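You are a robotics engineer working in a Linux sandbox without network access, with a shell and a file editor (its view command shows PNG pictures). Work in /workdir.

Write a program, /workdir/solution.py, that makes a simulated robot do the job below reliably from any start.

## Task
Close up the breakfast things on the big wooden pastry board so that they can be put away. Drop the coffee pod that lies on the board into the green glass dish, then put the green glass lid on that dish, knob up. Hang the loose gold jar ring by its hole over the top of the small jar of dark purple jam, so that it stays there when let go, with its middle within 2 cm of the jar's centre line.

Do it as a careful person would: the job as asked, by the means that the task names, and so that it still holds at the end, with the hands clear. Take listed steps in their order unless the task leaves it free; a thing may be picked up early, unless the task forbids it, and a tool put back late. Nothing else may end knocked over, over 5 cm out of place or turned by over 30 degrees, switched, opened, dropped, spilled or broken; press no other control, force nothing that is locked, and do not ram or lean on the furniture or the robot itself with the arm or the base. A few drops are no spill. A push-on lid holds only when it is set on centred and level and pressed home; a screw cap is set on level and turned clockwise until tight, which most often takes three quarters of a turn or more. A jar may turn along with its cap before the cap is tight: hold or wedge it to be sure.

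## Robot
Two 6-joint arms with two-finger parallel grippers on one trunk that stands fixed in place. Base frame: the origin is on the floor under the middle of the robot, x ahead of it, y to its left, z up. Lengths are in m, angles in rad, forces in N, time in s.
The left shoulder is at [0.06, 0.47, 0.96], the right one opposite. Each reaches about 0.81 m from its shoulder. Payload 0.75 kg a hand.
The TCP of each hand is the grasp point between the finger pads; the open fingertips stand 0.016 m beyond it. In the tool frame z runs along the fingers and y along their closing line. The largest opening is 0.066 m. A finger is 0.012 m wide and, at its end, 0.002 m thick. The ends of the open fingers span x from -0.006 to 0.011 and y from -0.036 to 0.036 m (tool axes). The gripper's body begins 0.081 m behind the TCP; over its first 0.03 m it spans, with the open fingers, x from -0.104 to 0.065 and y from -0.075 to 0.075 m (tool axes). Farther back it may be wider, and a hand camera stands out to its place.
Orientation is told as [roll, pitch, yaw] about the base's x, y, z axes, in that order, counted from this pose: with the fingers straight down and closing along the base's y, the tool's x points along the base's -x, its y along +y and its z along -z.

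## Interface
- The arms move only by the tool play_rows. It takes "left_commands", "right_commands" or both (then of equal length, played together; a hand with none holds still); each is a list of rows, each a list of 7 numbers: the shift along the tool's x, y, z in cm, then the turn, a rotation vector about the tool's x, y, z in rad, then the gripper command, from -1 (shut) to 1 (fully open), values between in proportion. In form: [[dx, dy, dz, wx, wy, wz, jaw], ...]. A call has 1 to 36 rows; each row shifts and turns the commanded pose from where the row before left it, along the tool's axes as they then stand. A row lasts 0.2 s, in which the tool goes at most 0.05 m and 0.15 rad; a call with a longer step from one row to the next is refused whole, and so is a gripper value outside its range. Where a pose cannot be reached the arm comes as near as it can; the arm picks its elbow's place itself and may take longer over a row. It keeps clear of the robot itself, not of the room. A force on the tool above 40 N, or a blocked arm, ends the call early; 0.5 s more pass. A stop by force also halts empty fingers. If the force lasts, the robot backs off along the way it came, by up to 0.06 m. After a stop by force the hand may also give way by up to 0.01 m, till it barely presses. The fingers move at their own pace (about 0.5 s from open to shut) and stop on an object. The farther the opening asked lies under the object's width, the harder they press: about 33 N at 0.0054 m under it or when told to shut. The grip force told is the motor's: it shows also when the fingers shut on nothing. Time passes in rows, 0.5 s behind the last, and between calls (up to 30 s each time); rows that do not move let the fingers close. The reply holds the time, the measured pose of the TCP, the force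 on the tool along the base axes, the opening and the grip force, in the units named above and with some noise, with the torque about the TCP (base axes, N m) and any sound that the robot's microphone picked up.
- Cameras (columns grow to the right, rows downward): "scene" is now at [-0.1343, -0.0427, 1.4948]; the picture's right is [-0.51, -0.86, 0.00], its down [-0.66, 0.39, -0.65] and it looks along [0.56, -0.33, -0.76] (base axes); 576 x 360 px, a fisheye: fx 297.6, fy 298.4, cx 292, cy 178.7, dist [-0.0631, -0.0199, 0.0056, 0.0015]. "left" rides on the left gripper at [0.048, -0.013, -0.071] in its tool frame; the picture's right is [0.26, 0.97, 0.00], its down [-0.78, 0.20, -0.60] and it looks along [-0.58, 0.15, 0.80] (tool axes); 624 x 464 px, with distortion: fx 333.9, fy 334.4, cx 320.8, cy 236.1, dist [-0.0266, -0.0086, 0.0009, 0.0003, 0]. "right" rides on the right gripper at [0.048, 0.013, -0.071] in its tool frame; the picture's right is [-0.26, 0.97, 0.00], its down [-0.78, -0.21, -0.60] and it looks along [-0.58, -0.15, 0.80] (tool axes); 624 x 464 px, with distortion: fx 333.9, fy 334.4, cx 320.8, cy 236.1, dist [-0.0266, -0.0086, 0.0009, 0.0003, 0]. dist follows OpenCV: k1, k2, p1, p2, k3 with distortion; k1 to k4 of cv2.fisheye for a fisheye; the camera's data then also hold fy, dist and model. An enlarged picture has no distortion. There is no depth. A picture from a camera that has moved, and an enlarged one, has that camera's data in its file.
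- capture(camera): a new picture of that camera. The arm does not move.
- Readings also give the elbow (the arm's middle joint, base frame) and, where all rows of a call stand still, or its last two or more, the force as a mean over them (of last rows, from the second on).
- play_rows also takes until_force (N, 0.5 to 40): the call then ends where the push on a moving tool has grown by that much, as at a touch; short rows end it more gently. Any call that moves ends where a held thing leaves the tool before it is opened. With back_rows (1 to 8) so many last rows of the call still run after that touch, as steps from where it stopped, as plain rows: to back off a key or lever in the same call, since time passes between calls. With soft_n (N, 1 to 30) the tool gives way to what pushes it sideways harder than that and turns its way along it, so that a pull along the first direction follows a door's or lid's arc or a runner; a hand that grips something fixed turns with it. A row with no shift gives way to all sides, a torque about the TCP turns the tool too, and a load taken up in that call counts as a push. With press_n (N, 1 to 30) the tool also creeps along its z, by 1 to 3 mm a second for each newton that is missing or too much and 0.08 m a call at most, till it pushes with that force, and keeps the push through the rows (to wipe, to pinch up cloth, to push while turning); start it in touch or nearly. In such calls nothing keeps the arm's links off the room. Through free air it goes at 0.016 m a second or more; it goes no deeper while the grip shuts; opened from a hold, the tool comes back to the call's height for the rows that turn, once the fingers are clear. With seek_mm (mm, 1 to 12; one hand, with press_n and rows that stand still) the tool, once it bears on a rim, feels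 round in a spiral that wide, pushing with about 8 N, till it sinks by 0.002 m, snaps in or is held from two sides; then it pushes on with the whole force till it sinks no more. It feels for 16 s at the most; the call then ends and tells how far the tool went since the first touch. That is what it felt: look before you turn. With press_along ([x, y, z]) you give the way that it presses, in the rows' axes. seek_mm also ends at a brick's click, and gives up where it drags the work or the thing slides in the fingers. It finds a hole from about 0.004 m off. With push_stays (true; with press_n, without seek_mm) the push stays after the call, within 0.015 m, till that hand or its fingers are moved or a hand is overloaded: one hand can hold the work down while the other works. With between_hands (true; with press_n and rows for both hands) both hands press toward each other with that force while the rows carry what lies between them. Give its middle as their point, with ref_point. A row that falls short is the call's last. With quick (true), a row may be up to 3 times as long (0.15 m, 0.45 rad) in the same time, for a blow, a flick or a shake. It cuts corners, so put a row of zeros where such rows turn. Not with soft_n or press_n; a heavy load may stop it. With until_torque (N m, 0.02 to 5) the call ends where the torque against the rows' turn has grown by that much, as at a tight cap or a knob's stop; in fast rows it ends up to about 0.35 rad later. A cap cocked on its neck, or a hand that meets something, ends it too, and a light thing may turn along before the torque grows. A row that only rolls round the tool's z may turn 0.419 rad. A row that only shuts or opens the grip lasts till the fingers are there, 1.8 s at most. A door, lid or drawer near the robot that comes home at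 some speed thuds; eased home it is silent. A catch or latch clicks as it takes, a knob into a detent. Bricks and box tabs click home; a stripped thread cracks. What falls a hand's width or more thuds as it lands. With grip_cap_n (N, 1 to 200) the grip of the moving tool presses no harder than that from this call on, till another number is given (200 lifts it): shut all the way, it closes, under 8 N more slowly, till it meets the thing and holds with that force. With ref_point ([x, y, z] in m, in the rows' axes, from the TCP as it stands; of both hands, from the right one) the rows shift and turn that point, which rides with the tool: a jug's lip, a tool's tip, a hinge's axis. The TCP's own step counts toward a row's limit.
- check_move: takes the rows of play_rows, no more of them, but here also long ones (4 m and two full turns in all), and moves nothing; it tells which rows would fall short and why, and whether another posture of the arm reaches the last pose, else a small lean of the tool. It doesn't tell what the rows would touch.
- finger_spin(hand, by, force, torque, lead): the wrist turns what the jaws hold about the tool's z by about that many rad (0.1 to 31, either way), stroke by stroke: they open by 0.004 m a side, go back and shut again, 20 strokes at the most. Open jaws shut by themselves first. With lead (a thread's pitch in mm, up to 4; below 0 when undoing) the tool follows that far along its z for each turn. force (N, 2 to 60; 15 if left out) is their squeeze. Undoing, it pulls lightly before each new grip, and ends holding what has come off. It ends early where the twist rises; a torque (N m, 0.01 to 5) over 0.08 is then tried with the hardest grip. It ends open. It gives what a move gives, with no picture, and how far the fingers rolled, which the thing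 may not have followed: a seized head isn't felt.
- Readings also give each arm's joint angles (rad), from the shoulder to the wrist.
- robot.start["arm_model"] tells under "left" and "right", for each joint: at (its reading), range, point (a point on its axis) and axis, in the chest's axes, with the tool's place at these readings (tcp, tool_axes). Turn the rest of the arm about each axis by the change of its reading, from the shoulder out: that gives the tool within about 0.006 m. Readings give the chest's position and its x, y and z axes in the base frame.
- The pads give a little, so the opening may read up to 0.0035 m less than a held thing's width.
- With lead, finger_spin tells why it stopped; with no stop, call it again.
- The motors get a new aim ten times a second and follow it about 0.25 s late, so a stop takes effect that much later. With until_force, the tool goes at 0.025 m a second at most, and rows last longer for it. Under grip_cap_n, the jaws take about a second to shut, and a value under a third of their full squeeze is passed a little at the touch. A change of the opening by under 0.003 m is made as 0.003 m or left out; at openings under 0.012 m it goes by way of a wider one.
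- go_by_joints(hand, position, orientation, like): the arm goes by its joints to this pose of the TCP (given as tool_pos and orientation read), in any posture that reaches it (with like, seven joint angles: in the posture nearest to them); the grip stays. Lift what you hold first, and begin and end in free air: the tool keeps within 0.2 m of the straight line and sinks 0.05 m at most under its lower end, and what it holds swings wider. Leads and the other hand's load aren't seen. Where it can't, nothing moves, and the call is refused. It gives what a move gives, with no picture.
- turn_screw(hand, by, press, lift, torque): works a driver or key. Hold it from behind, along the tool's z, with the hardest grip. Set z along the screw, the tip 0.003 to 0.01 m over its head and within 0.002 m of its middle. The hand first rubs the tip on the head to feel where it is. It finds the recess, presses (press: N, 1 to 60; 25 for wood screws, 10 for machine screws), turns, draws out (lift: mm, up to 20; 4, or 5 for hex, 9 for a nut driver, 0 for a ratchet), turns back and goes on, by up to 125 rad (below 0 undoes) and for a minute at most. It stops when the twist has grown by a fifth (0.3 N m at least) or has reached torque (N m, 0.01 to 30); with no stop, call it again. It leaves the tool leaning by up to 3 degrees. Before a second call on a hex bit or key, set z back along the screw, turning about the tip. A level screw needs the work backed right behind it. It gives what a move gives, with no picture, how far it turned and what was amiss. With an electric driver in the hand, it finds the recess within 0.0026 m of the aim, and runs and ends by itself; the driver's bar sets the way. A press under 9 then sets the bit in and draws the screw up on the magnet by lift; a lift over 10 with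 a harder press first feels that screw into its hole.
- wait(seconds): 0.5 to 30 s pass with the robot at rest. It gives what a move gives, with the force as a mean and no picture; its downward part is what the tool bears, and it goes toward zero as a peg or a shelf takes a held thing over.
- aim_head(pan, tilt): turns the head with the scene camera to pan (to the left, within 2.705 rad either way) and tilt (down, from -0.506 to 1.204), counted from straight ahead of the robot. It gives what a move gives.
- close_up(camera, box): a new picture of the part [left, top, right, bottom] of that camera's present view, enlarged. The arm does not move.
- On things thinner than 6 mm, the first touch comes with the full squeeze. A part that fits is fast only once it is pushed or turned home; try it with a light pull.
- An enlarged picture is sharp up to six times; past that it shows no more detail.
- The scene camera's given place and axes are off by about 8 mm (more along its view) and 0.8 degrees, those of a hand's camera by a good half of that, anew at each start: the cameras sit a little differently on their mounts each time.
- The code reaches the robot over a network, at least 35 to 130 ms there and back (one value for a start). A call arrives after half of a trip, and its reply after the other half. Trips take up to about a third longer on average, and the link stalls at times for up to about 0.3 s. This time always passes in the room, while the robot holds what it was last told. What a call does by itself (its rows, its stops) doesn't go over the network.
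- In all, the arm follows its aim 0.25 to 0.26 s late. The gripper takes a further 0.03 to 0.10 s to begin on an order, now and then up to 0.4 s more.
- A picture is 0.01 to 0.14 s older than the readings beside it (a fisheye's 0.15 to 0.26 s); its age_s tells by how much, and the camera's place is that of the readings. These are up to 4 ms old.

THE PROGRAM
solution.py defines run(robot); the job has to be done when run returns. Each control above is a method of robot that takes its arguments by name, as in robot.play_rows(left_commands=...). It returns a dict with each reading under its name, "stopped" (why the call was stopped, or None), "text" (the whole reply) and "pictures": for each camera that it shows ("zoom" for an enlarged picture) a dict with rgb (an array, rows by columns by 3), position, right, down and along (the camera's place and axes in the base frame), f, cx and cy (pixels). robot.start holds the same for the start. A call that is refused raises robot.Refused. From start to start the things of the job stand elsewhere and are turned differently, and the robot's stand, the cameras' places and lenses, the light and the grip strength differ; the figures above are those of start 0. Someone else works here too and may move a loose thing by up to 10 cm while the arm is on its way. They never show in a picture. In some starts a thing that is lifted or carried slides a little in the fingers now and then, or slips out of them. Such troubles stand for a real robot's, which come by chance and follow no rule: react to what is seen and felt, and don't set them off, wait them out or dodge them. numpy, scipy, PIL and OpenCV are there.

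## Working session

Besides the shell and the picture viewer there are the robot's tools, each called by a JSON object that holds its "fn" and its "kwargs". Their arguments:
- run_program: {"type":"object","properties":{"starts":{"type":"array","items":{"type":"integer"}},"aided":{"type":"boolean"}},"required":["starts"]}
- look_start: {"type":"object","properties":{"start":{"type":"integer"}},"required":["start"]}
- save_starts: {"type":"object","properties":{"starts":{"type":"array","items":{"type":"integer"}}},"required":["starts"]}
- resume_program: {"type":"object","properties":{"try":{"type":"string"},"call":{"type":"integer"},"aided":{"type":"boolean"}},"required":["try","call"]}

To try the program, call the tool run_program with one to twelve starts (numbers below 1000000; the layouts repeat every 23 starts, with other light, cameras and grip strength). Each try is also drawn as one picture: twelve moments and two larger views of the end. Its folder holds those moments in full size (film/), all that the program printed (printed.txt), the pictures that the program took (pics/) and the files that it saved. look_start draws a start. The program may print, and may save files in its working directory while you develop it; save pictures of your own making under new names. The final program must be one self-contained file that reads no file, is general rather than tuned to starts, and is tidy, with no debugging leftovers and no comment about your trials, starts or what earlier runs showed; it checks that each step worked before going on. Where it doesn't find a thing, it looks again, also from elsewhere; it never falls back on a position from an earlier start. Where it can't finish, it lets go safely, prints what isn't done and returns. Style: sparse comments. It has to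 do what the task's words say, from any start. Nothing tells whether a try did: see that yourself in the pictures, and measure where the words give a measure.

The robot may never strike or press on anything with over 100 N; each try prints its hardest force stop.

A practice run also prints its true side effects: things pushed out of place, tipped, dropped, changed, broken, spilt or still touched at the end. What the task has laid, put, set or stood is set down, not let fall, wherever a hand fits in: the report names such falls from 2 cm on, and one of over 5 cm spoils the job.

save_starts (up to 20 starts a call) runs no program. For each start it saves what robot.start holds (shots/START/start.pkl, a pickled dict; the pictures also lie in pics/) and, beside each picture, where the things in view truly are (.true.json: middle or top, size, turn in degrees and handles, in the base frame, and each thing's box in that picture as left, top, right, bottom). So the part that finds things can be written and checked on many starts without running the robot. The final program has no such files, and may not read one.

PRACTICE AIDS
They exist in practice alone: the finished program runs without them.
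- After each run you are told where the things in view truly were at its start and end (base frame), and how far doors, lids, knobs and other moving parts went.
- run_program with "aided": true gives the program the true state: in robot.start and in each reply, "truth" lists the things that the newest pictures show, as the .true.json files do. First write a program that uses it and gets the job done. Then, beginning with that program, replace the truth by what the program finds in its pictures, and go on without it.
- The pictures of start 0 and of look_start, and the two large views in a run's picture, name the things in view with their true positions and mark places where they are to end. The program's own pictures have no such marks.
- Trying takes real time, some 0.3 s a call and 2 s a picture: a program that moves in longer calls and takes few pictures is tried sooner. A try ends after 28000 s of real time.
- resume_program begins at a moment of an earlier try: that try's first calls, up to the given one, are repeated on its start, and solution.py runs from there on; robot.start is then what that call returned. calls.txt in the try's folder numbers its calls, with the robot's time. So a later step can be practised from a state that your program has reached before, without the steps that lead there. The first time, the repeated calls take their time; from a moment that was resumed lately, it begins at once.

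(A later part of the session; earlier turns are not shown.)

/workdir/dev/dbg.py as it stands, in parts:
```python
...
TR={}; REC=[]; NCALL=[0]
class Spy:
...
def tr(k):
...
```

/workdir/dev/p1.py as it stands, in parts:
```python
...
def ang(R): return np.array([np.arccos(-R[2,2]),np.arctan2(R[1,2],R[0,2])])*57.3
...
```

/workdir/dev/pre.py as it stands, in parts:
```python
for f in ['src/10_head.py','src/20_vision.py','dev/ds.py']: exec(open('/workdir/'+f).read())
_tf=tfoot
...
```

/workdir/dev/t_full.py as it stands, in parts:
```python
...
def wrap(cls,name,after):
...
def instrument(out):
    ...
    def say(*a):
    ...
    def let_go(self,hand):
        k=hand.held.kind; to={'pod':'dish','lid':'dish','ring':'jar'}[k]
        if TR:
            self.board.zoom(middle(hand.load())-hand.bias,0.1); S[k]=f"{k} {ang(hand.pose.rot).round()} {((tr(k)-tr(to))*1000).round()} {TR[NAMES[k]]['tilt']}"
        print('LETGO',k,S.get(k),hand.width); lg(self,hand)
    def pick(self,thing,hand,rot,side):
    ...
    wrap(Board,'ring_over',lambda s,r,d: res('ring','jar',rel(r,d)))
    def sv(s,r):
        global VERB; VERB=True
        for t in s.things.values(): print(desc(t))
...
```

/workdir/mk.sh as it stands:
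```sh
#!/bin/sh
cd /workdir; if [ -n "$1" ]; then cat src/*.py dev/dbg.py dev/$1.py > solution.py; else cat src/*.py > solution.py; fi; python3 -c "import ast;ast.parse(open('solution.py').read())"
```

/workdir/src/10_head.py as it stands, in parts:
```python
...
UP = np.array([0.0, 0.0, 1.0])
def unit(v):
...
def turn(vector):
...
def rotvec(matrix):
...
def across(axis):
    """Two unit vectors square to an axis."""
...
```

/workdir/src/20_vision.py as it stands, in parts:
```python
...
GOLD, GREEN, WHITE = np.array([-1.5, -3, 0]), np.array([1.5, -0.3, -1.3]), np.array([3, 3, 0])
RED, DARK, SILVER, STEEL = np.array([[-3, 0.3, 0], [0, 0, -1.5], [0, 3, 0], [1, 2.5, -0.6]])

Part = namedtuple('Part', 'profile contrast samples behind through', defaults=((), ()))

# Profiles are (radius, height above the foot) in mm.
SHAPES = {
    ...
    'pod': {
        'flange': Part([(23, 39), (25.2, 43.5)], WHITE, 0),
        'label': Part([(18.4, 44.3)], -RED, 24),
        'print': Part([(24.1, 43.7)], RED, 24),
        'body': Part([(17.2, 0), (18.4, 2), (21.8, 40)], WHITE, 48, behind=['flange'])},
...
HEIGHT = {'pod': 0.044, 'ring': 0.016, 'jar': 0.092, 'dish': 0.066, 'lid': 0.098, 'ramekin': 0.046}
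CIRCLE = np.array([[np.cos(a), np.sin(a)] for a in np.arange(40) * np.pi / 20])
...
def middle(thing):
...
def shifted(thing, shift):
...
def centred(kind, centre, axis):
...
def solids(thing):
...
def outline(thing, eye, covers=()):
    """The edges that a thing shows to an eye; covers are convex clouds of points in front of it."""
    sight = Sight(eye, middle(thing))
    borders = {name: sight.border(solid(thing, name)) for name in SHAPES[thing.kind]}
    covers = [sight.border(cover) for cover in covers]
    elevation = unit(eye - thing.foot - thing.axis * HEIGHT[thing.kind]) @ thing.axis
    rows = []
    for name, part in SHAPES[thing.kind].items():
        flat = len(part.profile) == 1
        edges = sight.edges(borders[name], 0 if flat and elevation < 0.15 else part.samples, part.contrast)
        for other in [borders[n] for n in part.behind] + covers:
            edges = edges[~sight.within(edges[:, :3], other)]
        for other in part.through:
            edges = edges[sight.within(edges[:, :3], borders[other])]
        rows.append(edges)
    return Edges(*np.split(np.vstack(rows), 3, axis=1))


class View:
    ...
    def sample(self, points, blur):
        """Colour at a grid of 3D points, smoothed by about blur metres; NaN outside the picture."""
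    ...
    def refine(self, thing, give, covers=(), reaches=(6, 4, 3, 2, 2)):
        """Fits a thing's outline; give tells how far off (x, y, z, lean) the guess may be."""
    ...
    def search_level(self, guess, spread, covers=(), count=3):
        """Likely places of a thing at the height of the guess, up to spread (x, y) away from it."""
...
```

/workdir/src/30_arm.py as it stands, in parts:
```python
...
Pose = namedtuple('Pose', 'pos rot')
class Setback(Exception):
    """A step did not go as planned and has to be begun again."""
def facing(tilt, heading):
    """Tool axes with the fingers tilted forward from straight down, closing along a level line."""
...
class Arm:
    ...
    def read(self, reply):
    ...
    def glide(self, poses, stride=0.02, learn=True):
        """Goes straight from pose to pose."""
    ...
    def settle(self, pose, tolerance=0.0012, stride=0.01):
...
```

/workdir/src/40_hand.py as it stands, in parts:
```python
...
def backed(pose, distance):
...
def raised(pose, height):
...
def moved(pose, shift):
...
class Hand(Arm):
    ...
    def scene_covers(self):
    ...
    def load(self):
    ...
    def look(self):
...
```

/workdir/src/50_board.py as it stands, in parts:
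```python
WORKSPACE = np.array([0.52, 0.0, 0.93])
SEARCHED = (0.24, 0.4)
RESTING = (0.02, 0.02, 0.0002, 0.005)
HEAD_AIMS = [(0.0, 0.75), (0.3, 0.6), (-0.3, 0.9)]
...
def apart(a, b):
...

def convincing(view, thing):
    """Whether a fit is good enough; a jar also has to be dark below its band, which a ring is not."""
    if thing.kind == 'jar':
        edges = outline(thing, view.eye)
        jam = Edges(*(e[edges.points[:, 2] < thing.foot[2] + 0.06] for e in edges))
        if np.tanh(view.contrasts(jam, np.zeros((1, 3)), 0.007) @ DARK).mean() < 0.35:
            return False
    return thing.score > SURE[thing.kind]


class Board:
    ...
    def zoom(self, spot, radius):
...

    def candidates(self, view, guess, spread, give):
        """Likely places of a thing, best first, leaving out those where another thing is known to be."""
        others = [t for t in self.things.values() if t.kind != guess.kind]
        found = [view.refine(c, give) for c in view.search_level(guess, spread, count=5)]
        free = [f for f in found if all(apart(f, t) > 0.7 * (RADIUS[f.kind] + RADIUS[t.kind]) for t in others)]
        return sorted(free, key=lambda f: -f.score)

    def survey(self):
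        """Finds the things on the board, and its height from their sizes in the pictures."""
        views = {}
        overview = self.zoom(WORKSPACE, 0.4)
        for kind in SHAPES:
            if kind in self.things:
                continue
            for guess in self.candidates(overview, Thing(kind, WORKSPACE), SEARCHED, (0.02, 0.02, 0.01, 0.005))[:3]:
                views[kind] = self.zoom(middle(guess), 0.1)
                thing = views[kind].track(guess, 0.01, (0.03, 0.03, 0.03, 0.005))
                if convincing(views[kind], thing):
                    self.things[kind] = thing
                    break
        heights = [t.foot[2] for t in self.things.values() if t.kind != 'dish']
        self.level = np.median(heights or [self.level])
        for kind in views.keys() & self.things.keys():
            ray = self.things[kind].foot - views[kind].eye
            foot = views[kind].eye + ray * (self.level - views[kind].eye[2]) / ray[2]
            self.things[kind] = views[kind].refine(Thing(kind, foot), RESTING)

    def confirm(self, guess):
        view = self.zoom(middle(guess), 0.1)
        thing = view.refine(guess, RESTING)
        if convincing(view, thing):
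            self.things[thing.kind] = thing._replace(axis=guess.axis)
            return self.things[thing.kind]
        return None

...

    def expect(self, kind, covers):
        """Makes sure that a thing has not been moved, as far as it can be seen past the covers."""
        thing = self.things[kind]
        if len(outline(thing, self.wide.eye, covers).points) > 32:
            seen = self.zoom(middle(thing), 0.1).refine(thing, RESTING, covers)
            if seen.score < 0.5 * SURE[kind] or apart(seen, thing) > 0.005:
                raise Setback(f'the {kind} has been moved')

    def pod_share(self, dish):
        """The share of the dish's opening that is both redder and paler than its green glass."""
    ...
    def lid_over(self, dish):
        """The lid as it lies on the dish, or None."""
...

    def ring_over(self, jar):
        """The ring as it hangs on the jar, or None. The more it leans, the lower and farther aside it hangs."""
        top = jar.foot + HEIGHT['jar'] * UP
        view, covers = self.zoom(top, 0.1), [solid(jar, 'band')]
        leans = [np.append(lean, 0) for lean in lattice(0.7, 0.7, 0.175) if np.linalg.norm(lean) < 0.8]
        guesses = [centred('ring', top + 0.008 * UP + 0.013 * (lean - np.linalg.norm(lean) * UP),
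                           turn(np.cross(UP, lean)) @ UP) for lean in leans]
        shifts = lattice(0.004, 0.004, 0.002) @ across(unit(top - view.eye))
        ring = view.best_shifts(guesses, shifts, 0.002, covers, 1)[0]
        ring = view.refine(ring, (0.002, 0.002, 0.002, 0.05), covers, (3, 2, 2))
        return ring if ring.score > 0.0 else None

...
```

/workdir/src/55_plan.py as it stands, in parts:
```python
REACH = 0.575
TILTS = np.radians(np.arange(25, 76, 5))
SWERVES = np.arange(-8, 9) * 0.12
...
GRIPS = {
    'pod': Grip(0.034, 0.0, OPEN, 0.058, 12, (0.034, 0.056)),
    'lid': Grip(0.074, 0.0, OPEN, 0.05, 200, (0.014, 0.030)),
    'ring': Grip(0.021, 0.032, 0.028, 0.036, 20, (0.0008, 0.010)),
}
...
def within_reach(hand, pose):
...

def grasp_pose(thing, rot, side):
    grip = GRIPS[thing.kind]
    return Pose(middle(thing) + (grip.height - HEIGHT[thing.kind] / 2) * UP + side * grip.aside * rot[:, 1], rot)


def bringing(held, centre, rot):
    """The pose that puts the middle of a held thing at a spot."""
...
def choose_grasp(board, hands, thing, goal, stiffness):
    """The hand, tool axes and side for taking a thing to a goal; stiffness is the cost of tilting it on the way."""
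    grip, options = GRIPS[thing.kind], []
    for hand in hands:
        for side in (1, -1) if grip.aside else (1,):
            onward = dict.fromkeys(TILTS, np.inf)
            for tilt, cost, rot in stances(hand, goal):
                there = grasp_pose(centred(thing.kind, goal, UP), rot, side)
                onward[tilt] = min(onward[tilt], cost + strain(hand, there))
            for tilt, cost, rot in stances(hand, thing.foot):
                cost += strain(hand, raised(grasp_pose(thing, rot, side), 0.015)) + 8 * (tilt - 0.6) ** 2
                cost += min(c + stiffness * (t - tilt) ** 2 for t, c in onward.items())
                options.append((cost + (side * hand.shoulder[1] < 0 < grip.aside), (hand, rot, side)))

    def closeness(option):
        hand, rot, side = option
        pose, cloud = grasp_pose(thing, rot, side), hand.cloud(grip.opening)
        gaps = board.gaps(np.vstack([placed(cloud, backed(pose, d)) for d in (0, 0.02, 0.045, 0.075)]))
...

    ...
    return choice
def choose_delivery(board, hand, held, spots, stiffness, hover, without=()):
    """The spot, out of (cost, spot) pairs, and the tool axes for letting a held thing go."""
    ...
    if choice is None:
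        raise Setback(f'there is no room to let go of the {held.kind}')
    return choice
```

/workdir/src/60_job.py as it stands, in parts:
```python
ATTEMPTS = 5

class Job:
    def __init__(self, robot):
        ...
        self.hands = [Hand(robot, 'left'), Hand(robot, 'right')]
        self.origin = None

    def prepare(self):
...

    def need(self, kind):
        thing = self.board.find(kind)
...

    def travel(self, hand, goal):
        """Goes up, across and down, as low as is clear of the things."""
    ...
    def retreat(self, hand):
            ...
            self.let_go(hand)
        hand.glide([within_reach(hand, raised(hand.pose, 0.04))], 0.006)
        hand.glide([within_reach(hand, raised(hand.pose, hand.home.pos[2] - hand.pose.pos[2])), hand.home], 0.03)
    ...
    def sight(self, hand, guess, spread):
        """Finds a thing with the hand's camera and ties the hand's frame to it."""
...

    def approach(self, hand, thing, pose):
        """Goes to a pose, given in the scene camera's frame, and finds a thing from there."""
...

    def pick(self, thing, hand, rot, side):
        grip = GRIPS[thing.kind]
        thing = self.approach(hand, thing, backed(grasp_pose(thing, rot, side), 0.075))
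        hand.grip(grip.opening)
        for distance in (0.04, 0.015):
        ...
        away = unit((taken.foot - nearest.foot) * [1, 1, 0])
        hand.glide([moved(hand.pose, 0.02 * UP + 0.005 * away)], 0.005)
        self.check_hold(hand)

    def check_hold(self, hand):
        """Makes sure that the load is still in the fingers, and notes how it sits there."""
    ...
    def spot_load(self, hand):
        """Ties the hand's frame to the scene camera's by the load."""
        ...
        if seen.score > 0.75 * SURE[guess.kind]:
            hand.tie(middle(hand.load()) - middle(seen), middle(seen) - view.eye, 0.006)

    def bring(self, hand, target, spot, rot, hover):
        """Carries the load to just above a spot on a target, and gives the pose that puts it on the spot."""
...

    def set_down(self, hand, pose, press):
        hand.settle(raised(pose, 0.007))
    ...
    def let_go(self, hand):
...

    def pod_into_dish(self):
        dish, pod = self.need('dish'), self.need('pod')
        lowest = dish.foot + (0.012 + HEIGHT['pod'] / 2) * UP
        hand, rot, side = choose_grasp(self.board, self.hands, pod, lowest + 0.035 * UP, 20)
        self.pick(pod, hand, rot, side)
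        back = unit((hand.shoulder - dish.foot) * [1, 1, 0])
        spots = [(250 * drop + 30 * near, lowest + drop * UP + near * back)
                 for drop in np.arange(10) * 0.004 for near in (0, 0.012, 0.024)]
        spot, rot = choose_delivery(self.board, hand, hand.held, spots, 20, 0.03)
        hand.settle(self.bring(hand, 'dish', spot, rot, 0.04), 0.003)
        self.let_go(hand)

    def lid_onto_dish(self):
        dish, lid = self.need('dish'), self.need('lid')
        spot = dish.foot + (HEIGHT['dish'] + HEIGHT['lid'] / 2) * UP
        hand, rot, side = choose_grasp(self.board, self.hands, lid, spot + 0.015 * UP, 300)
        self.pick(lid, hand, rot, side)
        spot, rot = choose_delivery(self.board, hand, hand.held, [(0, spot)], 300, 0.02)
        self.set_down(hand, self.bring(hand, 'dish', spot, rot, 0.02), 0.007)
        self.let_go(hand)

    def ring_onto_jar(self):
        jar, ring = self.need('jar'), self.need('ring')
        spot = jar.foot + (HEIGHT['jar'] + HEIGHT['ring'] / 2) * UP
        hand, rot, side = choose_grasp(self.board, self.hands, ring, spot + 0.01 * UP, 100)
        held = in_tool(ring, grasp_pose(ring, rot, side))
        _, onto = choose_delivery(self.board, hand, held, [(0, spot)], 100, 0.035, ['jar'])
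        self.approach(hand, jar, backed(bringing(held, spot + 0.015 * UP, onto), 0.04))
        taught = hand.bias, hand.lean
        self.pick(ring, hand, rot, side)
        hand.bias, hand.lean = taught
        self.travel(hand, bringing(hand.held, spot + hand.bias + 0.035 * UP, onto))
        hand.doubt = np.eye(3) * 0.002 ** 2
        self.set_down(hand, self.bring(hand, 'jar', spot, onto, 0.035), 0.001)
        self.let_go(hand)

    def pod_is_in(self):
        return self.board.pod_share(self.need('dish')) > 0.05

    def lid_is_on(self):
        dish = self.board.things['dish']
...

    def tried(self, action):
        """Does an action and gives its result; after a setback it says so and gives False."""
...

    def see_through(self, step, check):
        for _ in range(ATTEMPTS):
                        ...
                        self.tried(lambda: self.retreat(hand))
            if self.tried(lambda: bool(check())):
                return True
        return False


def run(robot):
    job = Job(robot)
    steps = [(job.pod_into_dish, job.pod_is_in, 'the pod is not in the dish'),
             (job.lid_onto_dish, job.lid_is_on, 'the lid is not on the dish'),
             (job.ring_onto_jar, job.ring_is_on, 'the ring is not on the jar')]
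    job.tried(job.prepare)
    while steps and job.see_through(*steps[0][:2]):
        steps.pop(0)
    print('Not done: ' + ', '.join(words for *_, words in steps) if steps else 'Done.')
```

View /workdir/pics/a.png

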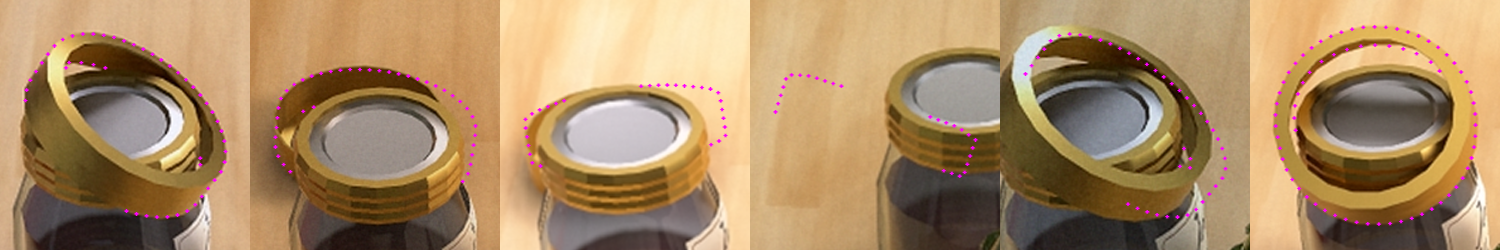

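```bash
cd /workdir; python3 - <<'E'
p='src/20_vision.py'; s=open(p).read()
s=s.replace("Part = namedtuple('Part', 'profile contrast samples behind through', defaults=((), ()))\n\n# Profiles are (radius, height above the foot) in mm.",
"Part = namedtuple('Part', 'profile contrast samples behind through side', defaults=((), (), 0))\n\n# Profiles are (radius, height above the foot) in mm. Parts with a side show only from above (1) or below (-1).")
s=s.replace("'flange': Part([(23, 39), (25.2, 43.5)], WHITE, 0)","'flange': Part([(23, 39), (25.2, 43.5)], WHITE, 24, side=-1)")
s=s.replace("-RED, 24),","-RED, 24, side=1),").replace("43.7)], RED, 24),","43.7)], RED, 24, side=1),")
s=s.replace("""        flat = len(part.profile) == 1
        edges = sight.edges(borders[name], 0 if flat and elevation < 0.15 else part.samples, part.contrast)
""","""        turned_away = part.side and part.side * elevation < 0.15
        edges = sight.edges(borders[name], 0 if turned_away else part.samples, part.contrast)
""")
open(p,'w').write(s)

p='src/50_board.py'; s=open(p).read()
a=s.index("    def confirm(self"); b=s.index("    def expect(")
s=s[:a]+'''    def hiding(self, thing):
        """The solids of the things that may stand in front of a thing."""
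        def distance(t):
            return np.linalg.norm((middle(t) - self.wide.eye)[:2])

        return [cloud for other in self.things.values() for cloud in solids(other)
                if other.kind != thing.kind and distance(other) < distance(thing) + 0.03]

    def confirm(self, guess):
        view = self.zoom(middle(guess), 0.1)
        thing = view.refine(guess, freedom(guess), self.hiding(guess))
        if convincing(view, thing):
            self.things[thing.kind] = thing
        return self.things.get(thing.kind) is thing

    def search(self, view, kind):
        """Likely places of a thing anywhere on the board, in any way that it can lie."""
        lying = [unit(np.append(a, 0.16)) for a in CIRCLE[::4]]
        centre = np.append(WORKSPACE[:2], self.level + HEIGHT[kind] / 2)
        guesses = [centred(kind, centre, axis) for axis in [UP] + ([-UP] + lying if kind == 'pod' else [])]
        return sorted((f for g in guesses for f in self.candidates(view, g, freedom(g))), key=lambda f: -f.score)

    def find(self, kind):
        """Looks for a thing where it was, then all over the board."""
        if kind in self.things and self.confirm(self.things[kind]):
            return True
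        return any(map(self.confirm, self.search(self.zoom(WORKSPACE, 0.4), kind)[:4]))

'''+s[b:]
s=s.replace("def candidates(self, view, guess, spread, give)","def candidates(self, view, guess, give)").replace("view.search_level(guess, spread, count=5)","view.search_level(guess, (0.24, 0.4), count=5)").replace("WORKSPACE), SEARCHED, (0.02","WORKSPACE), (0.02").replace("SEARCHED = (0.24, 0.4)\n","")
s=s.replace(".refine(thing, RESTING, covers)",".refine(thing, freedom(thing), covers + self.hiding(thing))")
s=s.replace("if len(outline(thing, self.wide.eye, covers).points) > 32:","covers = covers + self.hiding(thing)\n        if len(outline(thing, self.wide.eye, covers).points) > 32:").replace("freedom(thing), covers + self.hiding(thing))","freedom(thing), covers)")
s=s.replace('''def convincing(view''','''def freedom(thing):
    """How far the fit of a thing at rest may go from the guess."""
    return RESTING if abs(thing.axis[2]) > 0.999 else (0.02, 0.02, 0.001, 0.1)


def convincing(view''')
s=s.replace("return ring if ring.score > 0.0 else None","return ring if ring.score > 0.35 else None")
s=s.replace('''    def ring_over(self''','''    def top_colours(self, jar):
        centre = jar.foot + 0.084 * UP
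        disc = np.linspace(0.05, 1, 15)[:, None, None] ** 0.5 * 0.026 * CIRCLE @ across(unit(centre - self.wide.eye))
        return self.zoom(centre, 0.1).sample(centre + disc, 0.0015)

    def ring_over(self''')
open(p,'w').write(s)

p='src/55_plan.py'; s=open(p).read()
s=s.replace("TILTS = np.radians(np.arange(25, 76, 5))","TILTS = np.radians(np.arange(25, 77, 3))")
s=s.replace('''    return Pose(middle(thing) + (grip.height - HEIGHT[thing.kind] / 2) * UP + side * grip.aside * rot[:, 1], rot)''',
'''    rise = (grip.height - HEIGHT[thing.kind] / 2) * thing.axis * thing.axis[2]
    return Pose(middle(thing) + rise + side * grip.aside * rot[:, 1], rot)''')
s=s.replace('''                options.append((cost + (side''','''                cost += 30 * (thing.axis @ rot[:, 1] * (thing.axis @ np.cross(UP, rot[:, 1]))) ** 2
                options.append((cost + (side''')
s=s.replace('''        raise Setback(f'there is no room to let go of the {held.kind}')
    return choice
''','''        raise Setback(f'there is no room to let go of the {held.kind}')
    spot, rot = choice
    roll = np.cross(rot @ held.axis, UP) @ ahead(rot) if stiffness > 50 else 0
    return spot, turn(roll * ahead(rot)) @ rot
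''')
s=s.replace('''def grasp_pose(''','''def ahead(rot):
    return unit(rot[:, 2] * [1, 1, 0])


def grasp_pose(''')
open(p,'w').write(s)

p='src/60_job.py'; s=open(p).read()
a=s.index("    def need(self"); b=s.index("    def travel(")
s=s[:a]+'''    def need(self, *kinds):
        """Finds some things, and sees whether the others that are loose on the board have been moved."""
        for kind in self.board.things.keys() - self.placed - set(kinds):
            self.board.find(kind)
        for kind in kinds:
            if not (self.board.find(kind) or any(self.look_out(hand, kind) for hand in self.hands)):
                raise Setback(f'the {kind} was not found')
        return [self.board.things[kind] for kind in kinds]

    def look_out(self, hand, kind):
        """Looks for a thing from the side of the board, with a hand's camera."""
        side = np.sign(hand.shoulder[1])
        hand.glide([Pose(np.array([0.45, 0.35 * side, 1.15]), facing(0.3, -side))], 0.03)
        view = hand.look()
        hand.glide([hand.home], 0.03)
        view.eye = view.eye - hand.bias
        for guess in self.board.search(view, kind)[:3]:
            if convincing(view, guess):
                self.board.things[kind] = guess
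                return True
        return False

'''+s[b:]
s=s.replace("        self.origin = None\n","        self.placed = set()\n        self.origin = self.bare_jar = None\n        self.regrasps = 2\n")
s=s.replace("hand.glide([within_reach(hand, raised(hand.pose, 0.04))], 0.006)","hand.glide([backed(raised(hand.pose, 0.025), 0.025)], 0.006)")
a=s.index("    def approach("); b=s.index("        hand.grip(grip.opening)")
s=s[:a]+'''    def pick(self, thing, goal, stiffness):
        """Takes up a thing so that it can be brought to a goal, and gives the hand."""
        grip = GRIPS[thing.kind]
        hand, rot, side = choose_grasp(self.board, self.hands, thing, goal, stiffness)
        self.travel(hand, moved(backed(grasp_pose(thing, rot, side), 0.075), hand.bias))
        self.board.expect(thing.kind, hand.scene_covers())
        thing = self.sight(hand, shifted(thing, hand.bias), 0.03)
'''+s[b:]
s=s.replace("0.005 * away)], 0.005)\n        self.check_hold(hand)\n","0.005 * away)], 0.005)\n        self.check_hold(hand)\n        return hand\n")
s=s.replace("middle(seen) - view.eye, 0.006)","middle(seen) - view.eye, 0.002 / seen.score ** 2 * 0.7)")
a=s.index("    def bring("); b=s.index("    def set_down(")
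s=s[:a]+'''    def bring(self, hand, target, spots, stiffness, hover, without=()):
        """Carries the load to just above the best of some spots on a target, and gives the pose that puts it there."""
        for _ in range(3):
            held = hand.held
            spot, rot = choose_delivery(self.board, hand, held, spots, stiffness, hover, without)
            self.travel(hand, bringing(held, spot + hand.bias + hover * UP, rot))
            self.check_hold(hand)
            if held.axis @ hand.held.axis > np.cos(0.07):
                break
        self.spot_load(hand)
        self.board.expect(target, hand.scene_covers() + solids(shifted(hand.load(), -hand.bias)))
        return bringing(hand.held, spot + hand.bias, rot)

'''+s[b:]
a=s.index("    def pod_into_dish("); b=s.index("    def tried(")
s=s[:a]+'''    def pod_into_dish(self):
        dish, pod = self.need('dish', 'pod')
        lowest = dish.foot + (0.012 + HEIGHT['pod'] / 2) * UP
        stiffness = 20 * (pod.axis[2] > 0.9)
        hand = self.pick(pod, lowest + 0.035 * UP, stiffness)
        back = unit((hand.shoulder - dish.foot) * [1, 1, 0])
        spots = [(250 * drop + 30 * near, lowest + drop * UP + near * back)
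                 for drop in np.arange(10) * 0.004 for near in (0, 0.012, 0.024)]
        hand.settle(self.bring(hand, 'dish', spots, stiffness, 0.04), 0.003)
        self.let_go(hand)

    def lid_onto_dish(self):
        dish, lid = self.need('dish', 'lid')
        spot = dish.foot + (HEIGHT['dish'] + HEIGHT['lid'] / 2) * UP
        hand = self.pick(lid, spot + 0.015 * UP, 300)
        self.set_down(hand, self.bring(hand, 'dish', [(0, spot)], 300, 0.02), 0.007)
        self.let_go(hand)

    def ring_onto_jar(self):
        """Lets the ring go level and a little beyond the jar's middle, so that it tips over the top and wedges."""
        jar, ring = self.need('jar', 'ring')
        self.bare_jar = self.board.top_colours(jar)
        spot = jar.foot + (HEIGHT['jar'] + HEIGHT['ring'] / 2) * UP
        hand = self.pick(ring, spot + 0.04 * UP, 150)
        pitched = hand.load().axis[2] < np.cos(0.07)
        pose = self.bring(hand, 'jar', [(0, spot)], 300, 0.035, ['jar'])
        lean = np.arccos((pose.rot @ hand.held.axis)[2])
        if pitched and lean > 0.12 and self.regrasps:
            self.regrasps -= 1
            raise Setback('the ring sits askew in the fingers')
        self.set_down(hand, moved(pose, (0.0025 - 0.03 * lean ** 2) * ahead(pose.rot) + 0.029 * lean * UP), 0.001)
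        self.let_go(hand)

    def pod_is_in(self):
        return self.board.pod_share(*self.need('dish')) > 0.06

    def lid_is_on(self):
        dish = self.board.things['dish']
        lid = self.board.lid_over(dish)
        if lid:
            self.board.things['lid'] = lid
        return bool(lid) and apart(lid, dish) < 0.008 and lid.axis[2] > np.cos(0.12)

    def ring_is_on(self):
        if self.bare_jar is None or 'ring' in self.board.things:
            return False
        jar = self.board.things['jar']
        change = self.board.top_colours(jar) - self.bare_jar
        self.covered = np.mean(np.linalg.norm(change - np.median(change, axis=(0, 1)), axis=-1) > 0.25)
        ring = self.board.ring_over(jar)
        return self.covered > 0.12 and bool(ring) and apart(ring, jar) < 0.02

'''+s[b:]
s=s.replace('''    def see_through(self, step, check):''','''    def see_through(self, kind, step, check):''')
s=s.replace('''            if self.tried(lambda: bool(check())):
                return True''','''            if self.tried(lambda: bool(check())):
                self.placed |= {kind, 'dish'} if kind == 'lid' else {kind}
                return True''')
s=s[:s.index("def run(robot)")]+'''def run(robot):
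    job = Job(robot)
    steps = [('pod', job.pod_into_dish, job.pod_is_in),
             ('lid', job.lid_onto_dish, job.lid_is_on),
             ('ring', job.ring_onto_jar, job.ring_is_on)]
    job.tried(job.prepare)
    while steps and job.see_through(*steps[0]):
        steps.pop(0)
    print('Not done: ' + ', '.join(step.__name__.replace('_', ' ') for _, step, _ in steps) if steps else 'Done.')
'''
s=s.replace("ATTEMPTS = 5","ATTEMPTS = 6")
open(p,'w').write(s)

p='dev/t_full.py'; s=open(p).read()
a=s.index("    def pick(self"); b=s.index("    def tried(")
s=s[:a]+'''    def pick(self,thing,*a):
        print('PICK',thing.kind,NCALL[0]); hand=pk(self,thing,*a); print('  w',hand.side,ang(hand.pose.rot),hand.width,'held',middle(hand.held)*1000,'bias',hand.bias*1000,'lean',rotvec(hand.lean)*57.3); return hand
'''+s[b:]
s=s.replace("    def sv(s,r):","    wrap(Job,'ring_is_on',lambda s,r: say('cov',round(getattr(s,'covered',-1),2)))\n    def sv(s,r):")
s=s.replace("        print('LETGO',k,","        print('LETGO',NCALL[0],k,")
open(p,'w').write(s)
E
./mk.sh t_full; python3 dev/p1.py 19 12 0 2
```

```text
19 pod l+1 [ 58. -12.] 444 boa15>[ 61. -60.] 567 dis10 [-17.  17.  36.] | lid r+1 [52. 13.] 458 dis38>[52. 52.] 558 dis67 | ring l+1 [ 55. -19.] 490 boa5>[ 64. -35.] 568 ram44 1.4s
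12 pod l+1 [ 49. -12.] 429 boa17>[ 58. -63.] 558 dis10 [ 0.  0. 32.] | lid r+1 [64. 12.] 465 dis37>[64. 50.] 560 dis48 | ring l+1 [ 49. -41.] 475 boa4>[ 52. -31.] 568 ram63 2.6s
0 pod l+1 [ 49. -25.] 419 boa17>[ 55. -65.] 565 dis10 [-8.  9. 32.] | lid r+1 [40. 28.] 425 dis40>[40. 62.] 540 dis67 | ring l+1 [ 49. -31.] 469 boa4>[ 52. -40.] 564 ram59 2.1s
2 pod l+1 [ 40. -39.] 372 boa17>[ 43. -79.] 558 dis11 [ 0.  0. 24.] | lid r+1 [40. 35.] 348 dis41>[40. 69.] 477 dis67 | ring l+1 [ 40. -53.] 435 boa4>[ 40. -54.] 539 ram74 2.9s
```

{"fn": "run_program", "kwargs": {"starts": [19,12,1,3,15,21,4,6], "aided": true}}

```text
start 19: the program ran to its end; ended at 159 s after 185 calls; force stops 0; side effects: none; picture: runs/035_start19/film.png
truly, at the start (base frame, m): coffee pod middle [0.555, 0.159, 0.956], turned 0.0 degrees; candy dish middle [0.575, -0.061, 0.967], turned 0.0 degrees; candy dish lid middle [0.575, -0.211, 0.983], turned 0.0 degrees; jar ring middle [0.557, 0.064, 0.942], turned 0.0 degrees; preserve jar middle [0.65, 0.054, 0.98], turned 0.0 degrees
truly, at the end (base frame, m): candy dish middle [0.575, -0.061, 0.967], turned 0.0 degrees; candy dish lid middle [0.573, -0.06, 1.049], turned 47.0 degrees; jar ring middle [0.762, 0.033, 0.942], turned 153.0 degrees; preserve jar middle [0.65, 0.054, 0.98], turned 0.0 degrees
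truly, parts that move: island top drawer slides from 0 (shut) to 410 (open) mm: 0 at the start, 0 to 0 on the way, 0 at the end
pod [ 64. -60.] [-12.  18.  36.] 0 -> [10.  1. -5.] 82 | 0.16
SB 80 the right arm was stopped: stopped in row 5 (right hand): the held thing left the tool; the commanded pose is 
lid [52. 40.] [   1. -149.   16.] 0 -> [   1. -149.   16.] 0 | None
lid [59. 58.] [-3.  0. 84.] 1 -> [-2.  1. 82.] 0 | [ 1.  1. 79.] 0 0.71
ring [ 61. -29.] [ 5. -2. 57.] 5 -> [112. -21. -38.] 180 | None
cov 0.0
SB 169 there is no room to take the ring
cov 0.0
SB 173 there is no room to take the ring
cov 0.0
SB 177 there is no room to take the ring
cov 0.0
SB 181 there is no room to take the ring
cov 0.0
SB 185 there is no room to take the ring
cov 0.0
Not done: ring onto jar

start 12: the program ran to its end; ended at 138 s after 148 calls; force stops 0; side effects: none; picture: runs/035_start12/film.png
truly, at the start (base frame, m): coffee pod middle [0.555, 0.226, 0.956], turned 0.0 degrees; candy dish middle [0.575, 0.006, 0.967], turned 0.0 degrees; candy dish lid middle [0.575, -0.144, 0.983], turned 0.0 degrees; jar ring middle [0.557, 0.131, 0.942], turned 0.0 degrees; preserve jar middle [0.65, 0.121, 0.98], turned 0.0 degrees
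truly, at the end (base frame, m): candy dish middle [0.575, 0.006, 0.967], turned 0.0 degrees; candy dish lid middle [0.577, 0.007, 1.049], turned 5.0 degrees; jar ring middle [0.663, 0.116, 1.022], turned 48.0 degrees; preserve jar middle [0.65, 0.121, 0.98], turned 0.0 degrees
truly, parts that move: island top drawer slides from 0 (shut) to 410 (open) mm: 0 at the start, 0 to 0 on the way, 0 at the end
pod [ 55. -62.] [ 0.  8. 31.] 6 -> [-10.  -9.  -5.] 82 | 0.14
SB 62 the lid has been moved
lid -> [  62. -126.   16.] 0 | None
lid [65. 55.] [ 2.  1. 82.] 0 -> [ 2.  1. 82.] 0 | [ 0.  2. 81.] 1 0.58
ring [ 52. -30.] [ 5. -1. 57.] 5 -> [13. -5. 42.] 40 | [10. -5. 44.] 39 0.72
cov 0.37
Done.

start 1: the program ran to its end; ended at 194 s after 191 calls; force stops 0; side effects: none; picture: runs/035_start1/film.png
truly, at the start (base frame, m): coffee pod middle [0.421, 0.135, 0.956], turned 0.0 degrees; candy dish middle [0.441, -0.085, 0.967], turned 0.0 degrees; candy dish lid middle [0.441, -0.235, 0.983], turned 0.0 degrees; jar ring middle [0.423, 0.04, 0.942], turned 0.0 degrees; preserve jar middle [0.516, 0.03, 0.98], turned 0.0 degrees; ramekin middle [0.511, 0.145, 0.957], turned 0.0 degrees
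truly, at the end (base frame, m): candy dish middle [0.441, -0.085, 0.967], turned 0.0 degrees; candy dish lid middle [0.442, -0.082, 1.049], turned 40.0 degrees; jar ring middle [0.524, 0.031, 1.024], turned -2.0 degrees; preserve jar middle [0.516, 0.03, 0.98], turned 0.0 degrees; ramekin middle [0.511, 0.145, 0.957], turned 0.0 degrees
truly, parts that move: island top drawer slides from 0 (shut) to 410 (open) mm: 0 at the start, 0 to 0 on the way, 0 at the end
pod [ 49. -76.] [ 5.  1. 21.] 6 -> [ 8.  7. -4.] 0 | 0.15
lid [41. 74.] [ 1.  3. 82.] 0 -> [ 1.  3. 82.] 0 | [-1.  2. 82.] 1 0.71
ring [ 44. -37.] [ 4. -2. 54.] 1 -> [ 8.  1. 44.] 32 | None
cov 0.38
SB 137 the ring was not found
ring -> [ 8.  1. 44.] 32 | None
cov 0.38
SB 150 the ring was not found
ring -> [ 8.  1. 44.] 32 | None
cov 0.38
SB 163 the ring was not found
ring -> [ 8.  1. 44.] 32 | None
cov 0.38
SB 176 the ring was not found
ring -> [ 8.  1. 44.] 32 | None
cov 0.38
SB 189 the ring was not found
ring -> [ 8.  1. 44.] 32 | None
cov 0.38
Not done: ring onto jar

start 3: the program ran to its end; ended at 131 s after 151 calls; force stops 0; side effects: none; picture: runs/035_start3/film.png
truly, at the start (base frame, m): coffee pod middle [0.441, 0.235, 0.956], turned 0.0 degrees; candy dish middle [0.461, 0.015, 0.967], turned 0.0 degrees; candy dish lid middle [0.461, -0.135, 0.983], turned 0.0 degrees; jar ring middle [0.443, 0.14, 0.942], turned 0.0 degrees; preserve jar middle [0.536, 0.13, 0.98], turned 0.0 degrees; ramekin middle [0.531, 0.245, 0.957], turned 0.0 degrees
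truly, at the end (base frame, m): candy dish middle [0.461, 0.015, 0.967], turned 0.0 degrees; candy dish lid middle [0.459, 0.016, 1.049], turned 24.0 degrees; jar ring middle [0.708, 0.056, 0.942], turned -28.0 degrees; preserve jar middle [0.536, 0.13, 0.98], turned 0.0 degrees; ramekin middle [0.531, 0.245, 0.957], turned 0.0 degrees
truly, parts that move: island top drawer slides from 0 (shut) to 410 (open) mm: 0 at the start, 0 to 0 on the way, 0 at the end
pod [ 31. -76.] [ 4.  1. 15.] 3 -> [ 2. -7. -4.] 0 | 0.15
lid [47. 64.] [-2.  1. 82.] 0 -> [-2.  1. 82.] 0 | [-1.  1. 82.] 1 0.67
ring [ 37. -34.] [ 4. -2. 54.] 1 -> [172. -74. -38.] 0 | None
cov 0.0
SB 135 there is no room to take the ring
cov 0.0
SB 139 there is no room to take the ring
cov 0.0
SB 143 there is no room to take the ring
cov 0.0
SB 147 there is no room to take the ring
cov 0.0
SB 151 there is no room to take the ring
cov 0.0
Not done: ring onto jar

start 15: the program ran to its end; ended at 121 s after 132 calls; force stops 0; side effects: none; picture: runs/035_start15/film.png
truly, at the start (base frame, m): coffee pod middle [0.503, 0.135, 0.956], turned 0.0 degrees; candy dish middle [0.523, -0.085, 0.967], turned 0.0 degrees; candy dish lid middle [0.523, -0.235, 0.983], turned 0.0 degrees; jar ring middle [0.505, 0.04, 0.942], turned 0.0 degrees; preserve jar middle [0.598, 0.03, 0.98], turned 0.0 degrees
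truly, at the end (base frame, m): candy dish middle [0.523, -0.085, 0.967], turned 0.0 degrees; candy dish lid middle [0.522, -0.086, 1.049], turned 34.0 degrees; jar ring middle [0.596, 0.029, 1.028], turned -11.0 degrees; preserve jar middle [0.598, 0.03, 0.98], turned 0.0 degrees
truly, parts that move: island top drawer slides from 0 (shut) to 410 (open) mm: 0 at the start, 0 to 0 on the way, 0 at the end
pod [ 61. -65.] [-3.  9. 34.] 11 -> [10. -9. -5.] 82 | 0.12
lid [40. 60.] [-1. -1. 83.] 1 -> [-1. -1. 82.] 0 | [-1. -1. 82.] 0 0.63
ring [ 52. -37.] [ 0. -2. 58.] 2 -> [-2. -1. 48.] 16 | [-5. -0. 49.] 17 0.86
cov 0.55
Done.

start 21: the program ran to its end; ended at 122 s after 133 calls; force stops 0; side effects: none; picture: runs/035_start21/film.png
truly, at the start (base frame, m): coffee pod middle [0.505, 0.185, 0.956], turned 0.0 degrees; candy dish middle [0.525, -0.035, 0.967], turned 0.0 degrees; candy dish lid middle [0.525, -0.185, 0.983], turned 0.0 degrees; jar ring middle [0.507, 0.09, 0.942], turned 0.0 degrees; preserve jar middle [0.6, 0.08, 0.98], turned 0.0 degrees
truly, at the end (base frame, m): candy dish middle [0.525, -0.035, 0.967], turned 0.0 degrees; candy dish lid middle [0.521, -0.032, 1.049], turned 18.0 degrees; jar ring middle [0.602, 0.077, 1.027], turned 27.0 degrees; preserve jar middle [0.6, 0.08, 0.98], turned 0.0 degrees
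truly, parts that move: island top drawer slides from 0 (shut) to 410 (open) mm: 0 at the start, 0 to 0 on the way, 0 at the end
pod [ 55. -67.] [ 0.  2. 33.] 10 -> [-5.  4. -5.] 82 | 0.16
lid [50. 58.] [-3.  2. 84.] 2 -> [-4.  3. 82.] 0 | [-1.  1. 79.] 1 0.68
ring [ 49. -40.] [ 2. -1. 55.] 3 -> [ 2. -3. 47.] 15 | [ 0. -4. 48.] 25 0.67
cov 0.38
Done.

start 4: the program ran to its end; ended at 112 s after 123 calls; force stops 0; side effects: none; picture: runs/035_start4/film.png
truly, at the start (base frame, m): coffee pod middle [0.459, 0.135, 0.956], turned 0.0 degrees; candy dish middle [0.479, -0.085, 0.967], turned 0.0 degrees; candy dish lid middle [0.479, -0.235, 0.983], turned 0.0 degrees; jar ring middle [0.461, 0.04, 0.942], turned 0.0 degrees; preserve jar middle [0.554, 0.03, 0.98], turned 0.0 degrees; ramekin middle [0.549, 0.145, 0.957], turned 0.0 degrees
truly, at the end (base frame, m): candy dish middle [0.479, -0.085, 0.967], turned 0.0 degrees; candy dish lid middle [0.479, -0.085, 1.049], turned 38.0 degrees; jar ring middle [0.549, 0.031, 1.025], turned -29.0 degrees; preserve jar middle [0.554, 0.03, 0.98], turned 0.0 degrees
truly, parts that move: island top drawer slides from 0 (shut) to 410 (open) mm: 0 at the start, 0 to 0 on the way, 0 at the end
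pod [ 55. -67.] [-4. 10. 30.] 8 -> [ 8. -9. -5.] 82 | 0.15
lid [41. 70.] [ 0.  0. 83.] 1 -> [ 0.  0. 82.] 0 | [ 0. -0. 82.] 1 0.70
ring [ 49. -40.] [-1. -2. 57.] 1 -> [-5.  1. 45.] 32 | [-9.  1. 46.] 33 0.80
cov 0.56
Done.

start 6: the program ran to its end; ended at 192 s after 198 calls; force stops 0; side effects: none; picture: runs/035_start6/film.png
truly, at the start (base frame, m): coffee pod middle [0.389, 0.235, 0.956], turned 0.0 degrees; candy dish middle [0.409, 0.015, 0.967], turned 0.0 degrees; candy dish lid middle [0.409, -0.135, 0.983], turned 0.0 degrees; jar ring middle [0.391, 0.14, 0.942], turned 0.0 degrees; preserve jar middle [0.484, 0.13, 0.98], turned 0.0 degrees; ramekin middle [0.479, 0.245, 0.957], turned 0.0 degrees
truly, at the end (base frame, m): candy dish middle [0.409, 0.015, 0.967], turned 0.0 degrees; candy dish lid middle [0.407, 0.016, 1.049], turned 38.0 degrees; jar ring middle [0.492, 0.131, 1.024], turned -2.0 degrees; preserve jar middle [0.484, 0.13, 0.98], turned 0.0 degrees; ramekin middle [0.479, 0.245, 0.957], turned 0.0 degrees
truly, parts that move: island top drawer slides from 0 (shut) to 410 (open) mm: 0 at the start, 0 to 0 on the way, 0 at the end
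pod [ 25. -86.] [ 3.  0. 12.] 9 -> [ 4. 12. -4.] 0 | 0.15
lid [43. 81.] [-2.  1. 84.] 1 -> [-2.  1. 82.] 0 | [-2.  1. 80.] 1 0.71
ring [ 44. -40.] [ 8.  0. 59.] 9 -> [ 8.  1. 44.] 31 | None
cov 0.37
SB 144 the ring was not found
ring -> [ 8.  1. 44.] 31 | None
cov 0.37
SB 157 the ring was not found
ring -> [ 8.  1. 44.] 31 | None
cov 0.37
SB 170 the ring was not found
ring -> [ 8.  1. 44.] 31 | None
cov 0.37
SB 183 the ring was not found
ring -> [ 8.  1. 44.] 31 | None
cov 0.37
SB 196 the ring was not found
ring -> [ 8.  1. 44.] 31 | None
cov 0.37
Not done: ring onto jar
```

```bash
cd /workdir; grep LETGO runs/035_start3/log.txt runs/035_start19/log.txt | grep ring; cat > dev/t_x3.py <<'E'
def run(robot):
    global VERB
    VERB=False; robot=Spy(robot); job=Job(robot); h=job.hands[0]; h.opening=0.0
    h.aim=raised(h.reading,-0.0)
    def st(tag):
        robot.capture(camera='scene'); robot.capture(camera='left'); print(tag,((tr('ring')-tr('jar'))*1000).round(),TR['jar ring']['tilt'],(h.pose.pos*1000).round(),end=' | ')
    st('before')
    h.grip(0.036,grip_cap_n=200); st('open')
    for i in range(4):
        h.glide([backed(raised(h.pose,0.004),0.004)],0.006); st(i)
E
./mk.sh t_x3
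```

```text
runs/035_start3/log.txt:LETGO 123 ring ring [ 37. -34.] [ 4. -2. 54.] 1 0.0018
runs/035_start19/log.txt:LETGO 157 ring ring [ 61. -29.] [ 5. -2. 57.] 5 0.0018
```

```bash
cd /workdir; ls; ls src dev; cat mk.sh; wc -l src/*
```

```text
dev
mk.sh
pics
runs
shots
solution.py
src
start0
tab.py
dev:
a1.py
a2.py
count.txt
dbg.py
ds.py
f1.py
f2.py
f3.py
f4.py
f5.py
f6.py
f7.py
f8.py
fit.pkl
g.py
lib0.py
m1.py
m2.py
m3.py
mont.py
mount.pkl
mount2.pkl
mount3.pkl
p1.py
pre.py
rec.py
t_all.py
t_data.py
t_full.py
t_grip.py
t_lid.py
t_lid2.py
t_move.py
t_r1.py
t_ring.py
t_ring2.py
t_ring3.py
t_x1.py
t_x2.py
t_x3.py
trials.txt
v1.py
v10.py
v2.py
v3.py
v4.py
v5.py
v6.py
v7.py
v8.py
v9.py
vis0.py

src:
10_head.py
20_vision.py
30_arm.py
40_hand.py
50_board.py
55_plan.py
60_job.py
#!/bin/sh
cd /workdir; if [ -n "$1" ]; then cat src/*.py dev/dbg.py dev/$1.py > solution.py; else cat src/*.py > solution.py; fi; python3 -c "import ast;ast.parse(open('solution.py').read())"
   32 src/10_head.py
  222 src/20_vision.py
  137 src/30_arm.py
  101 src/40_hand.py
  165 src/50_board.py
  123 src/55_plan.py
  224 src/60_job.py
 1004 total
```

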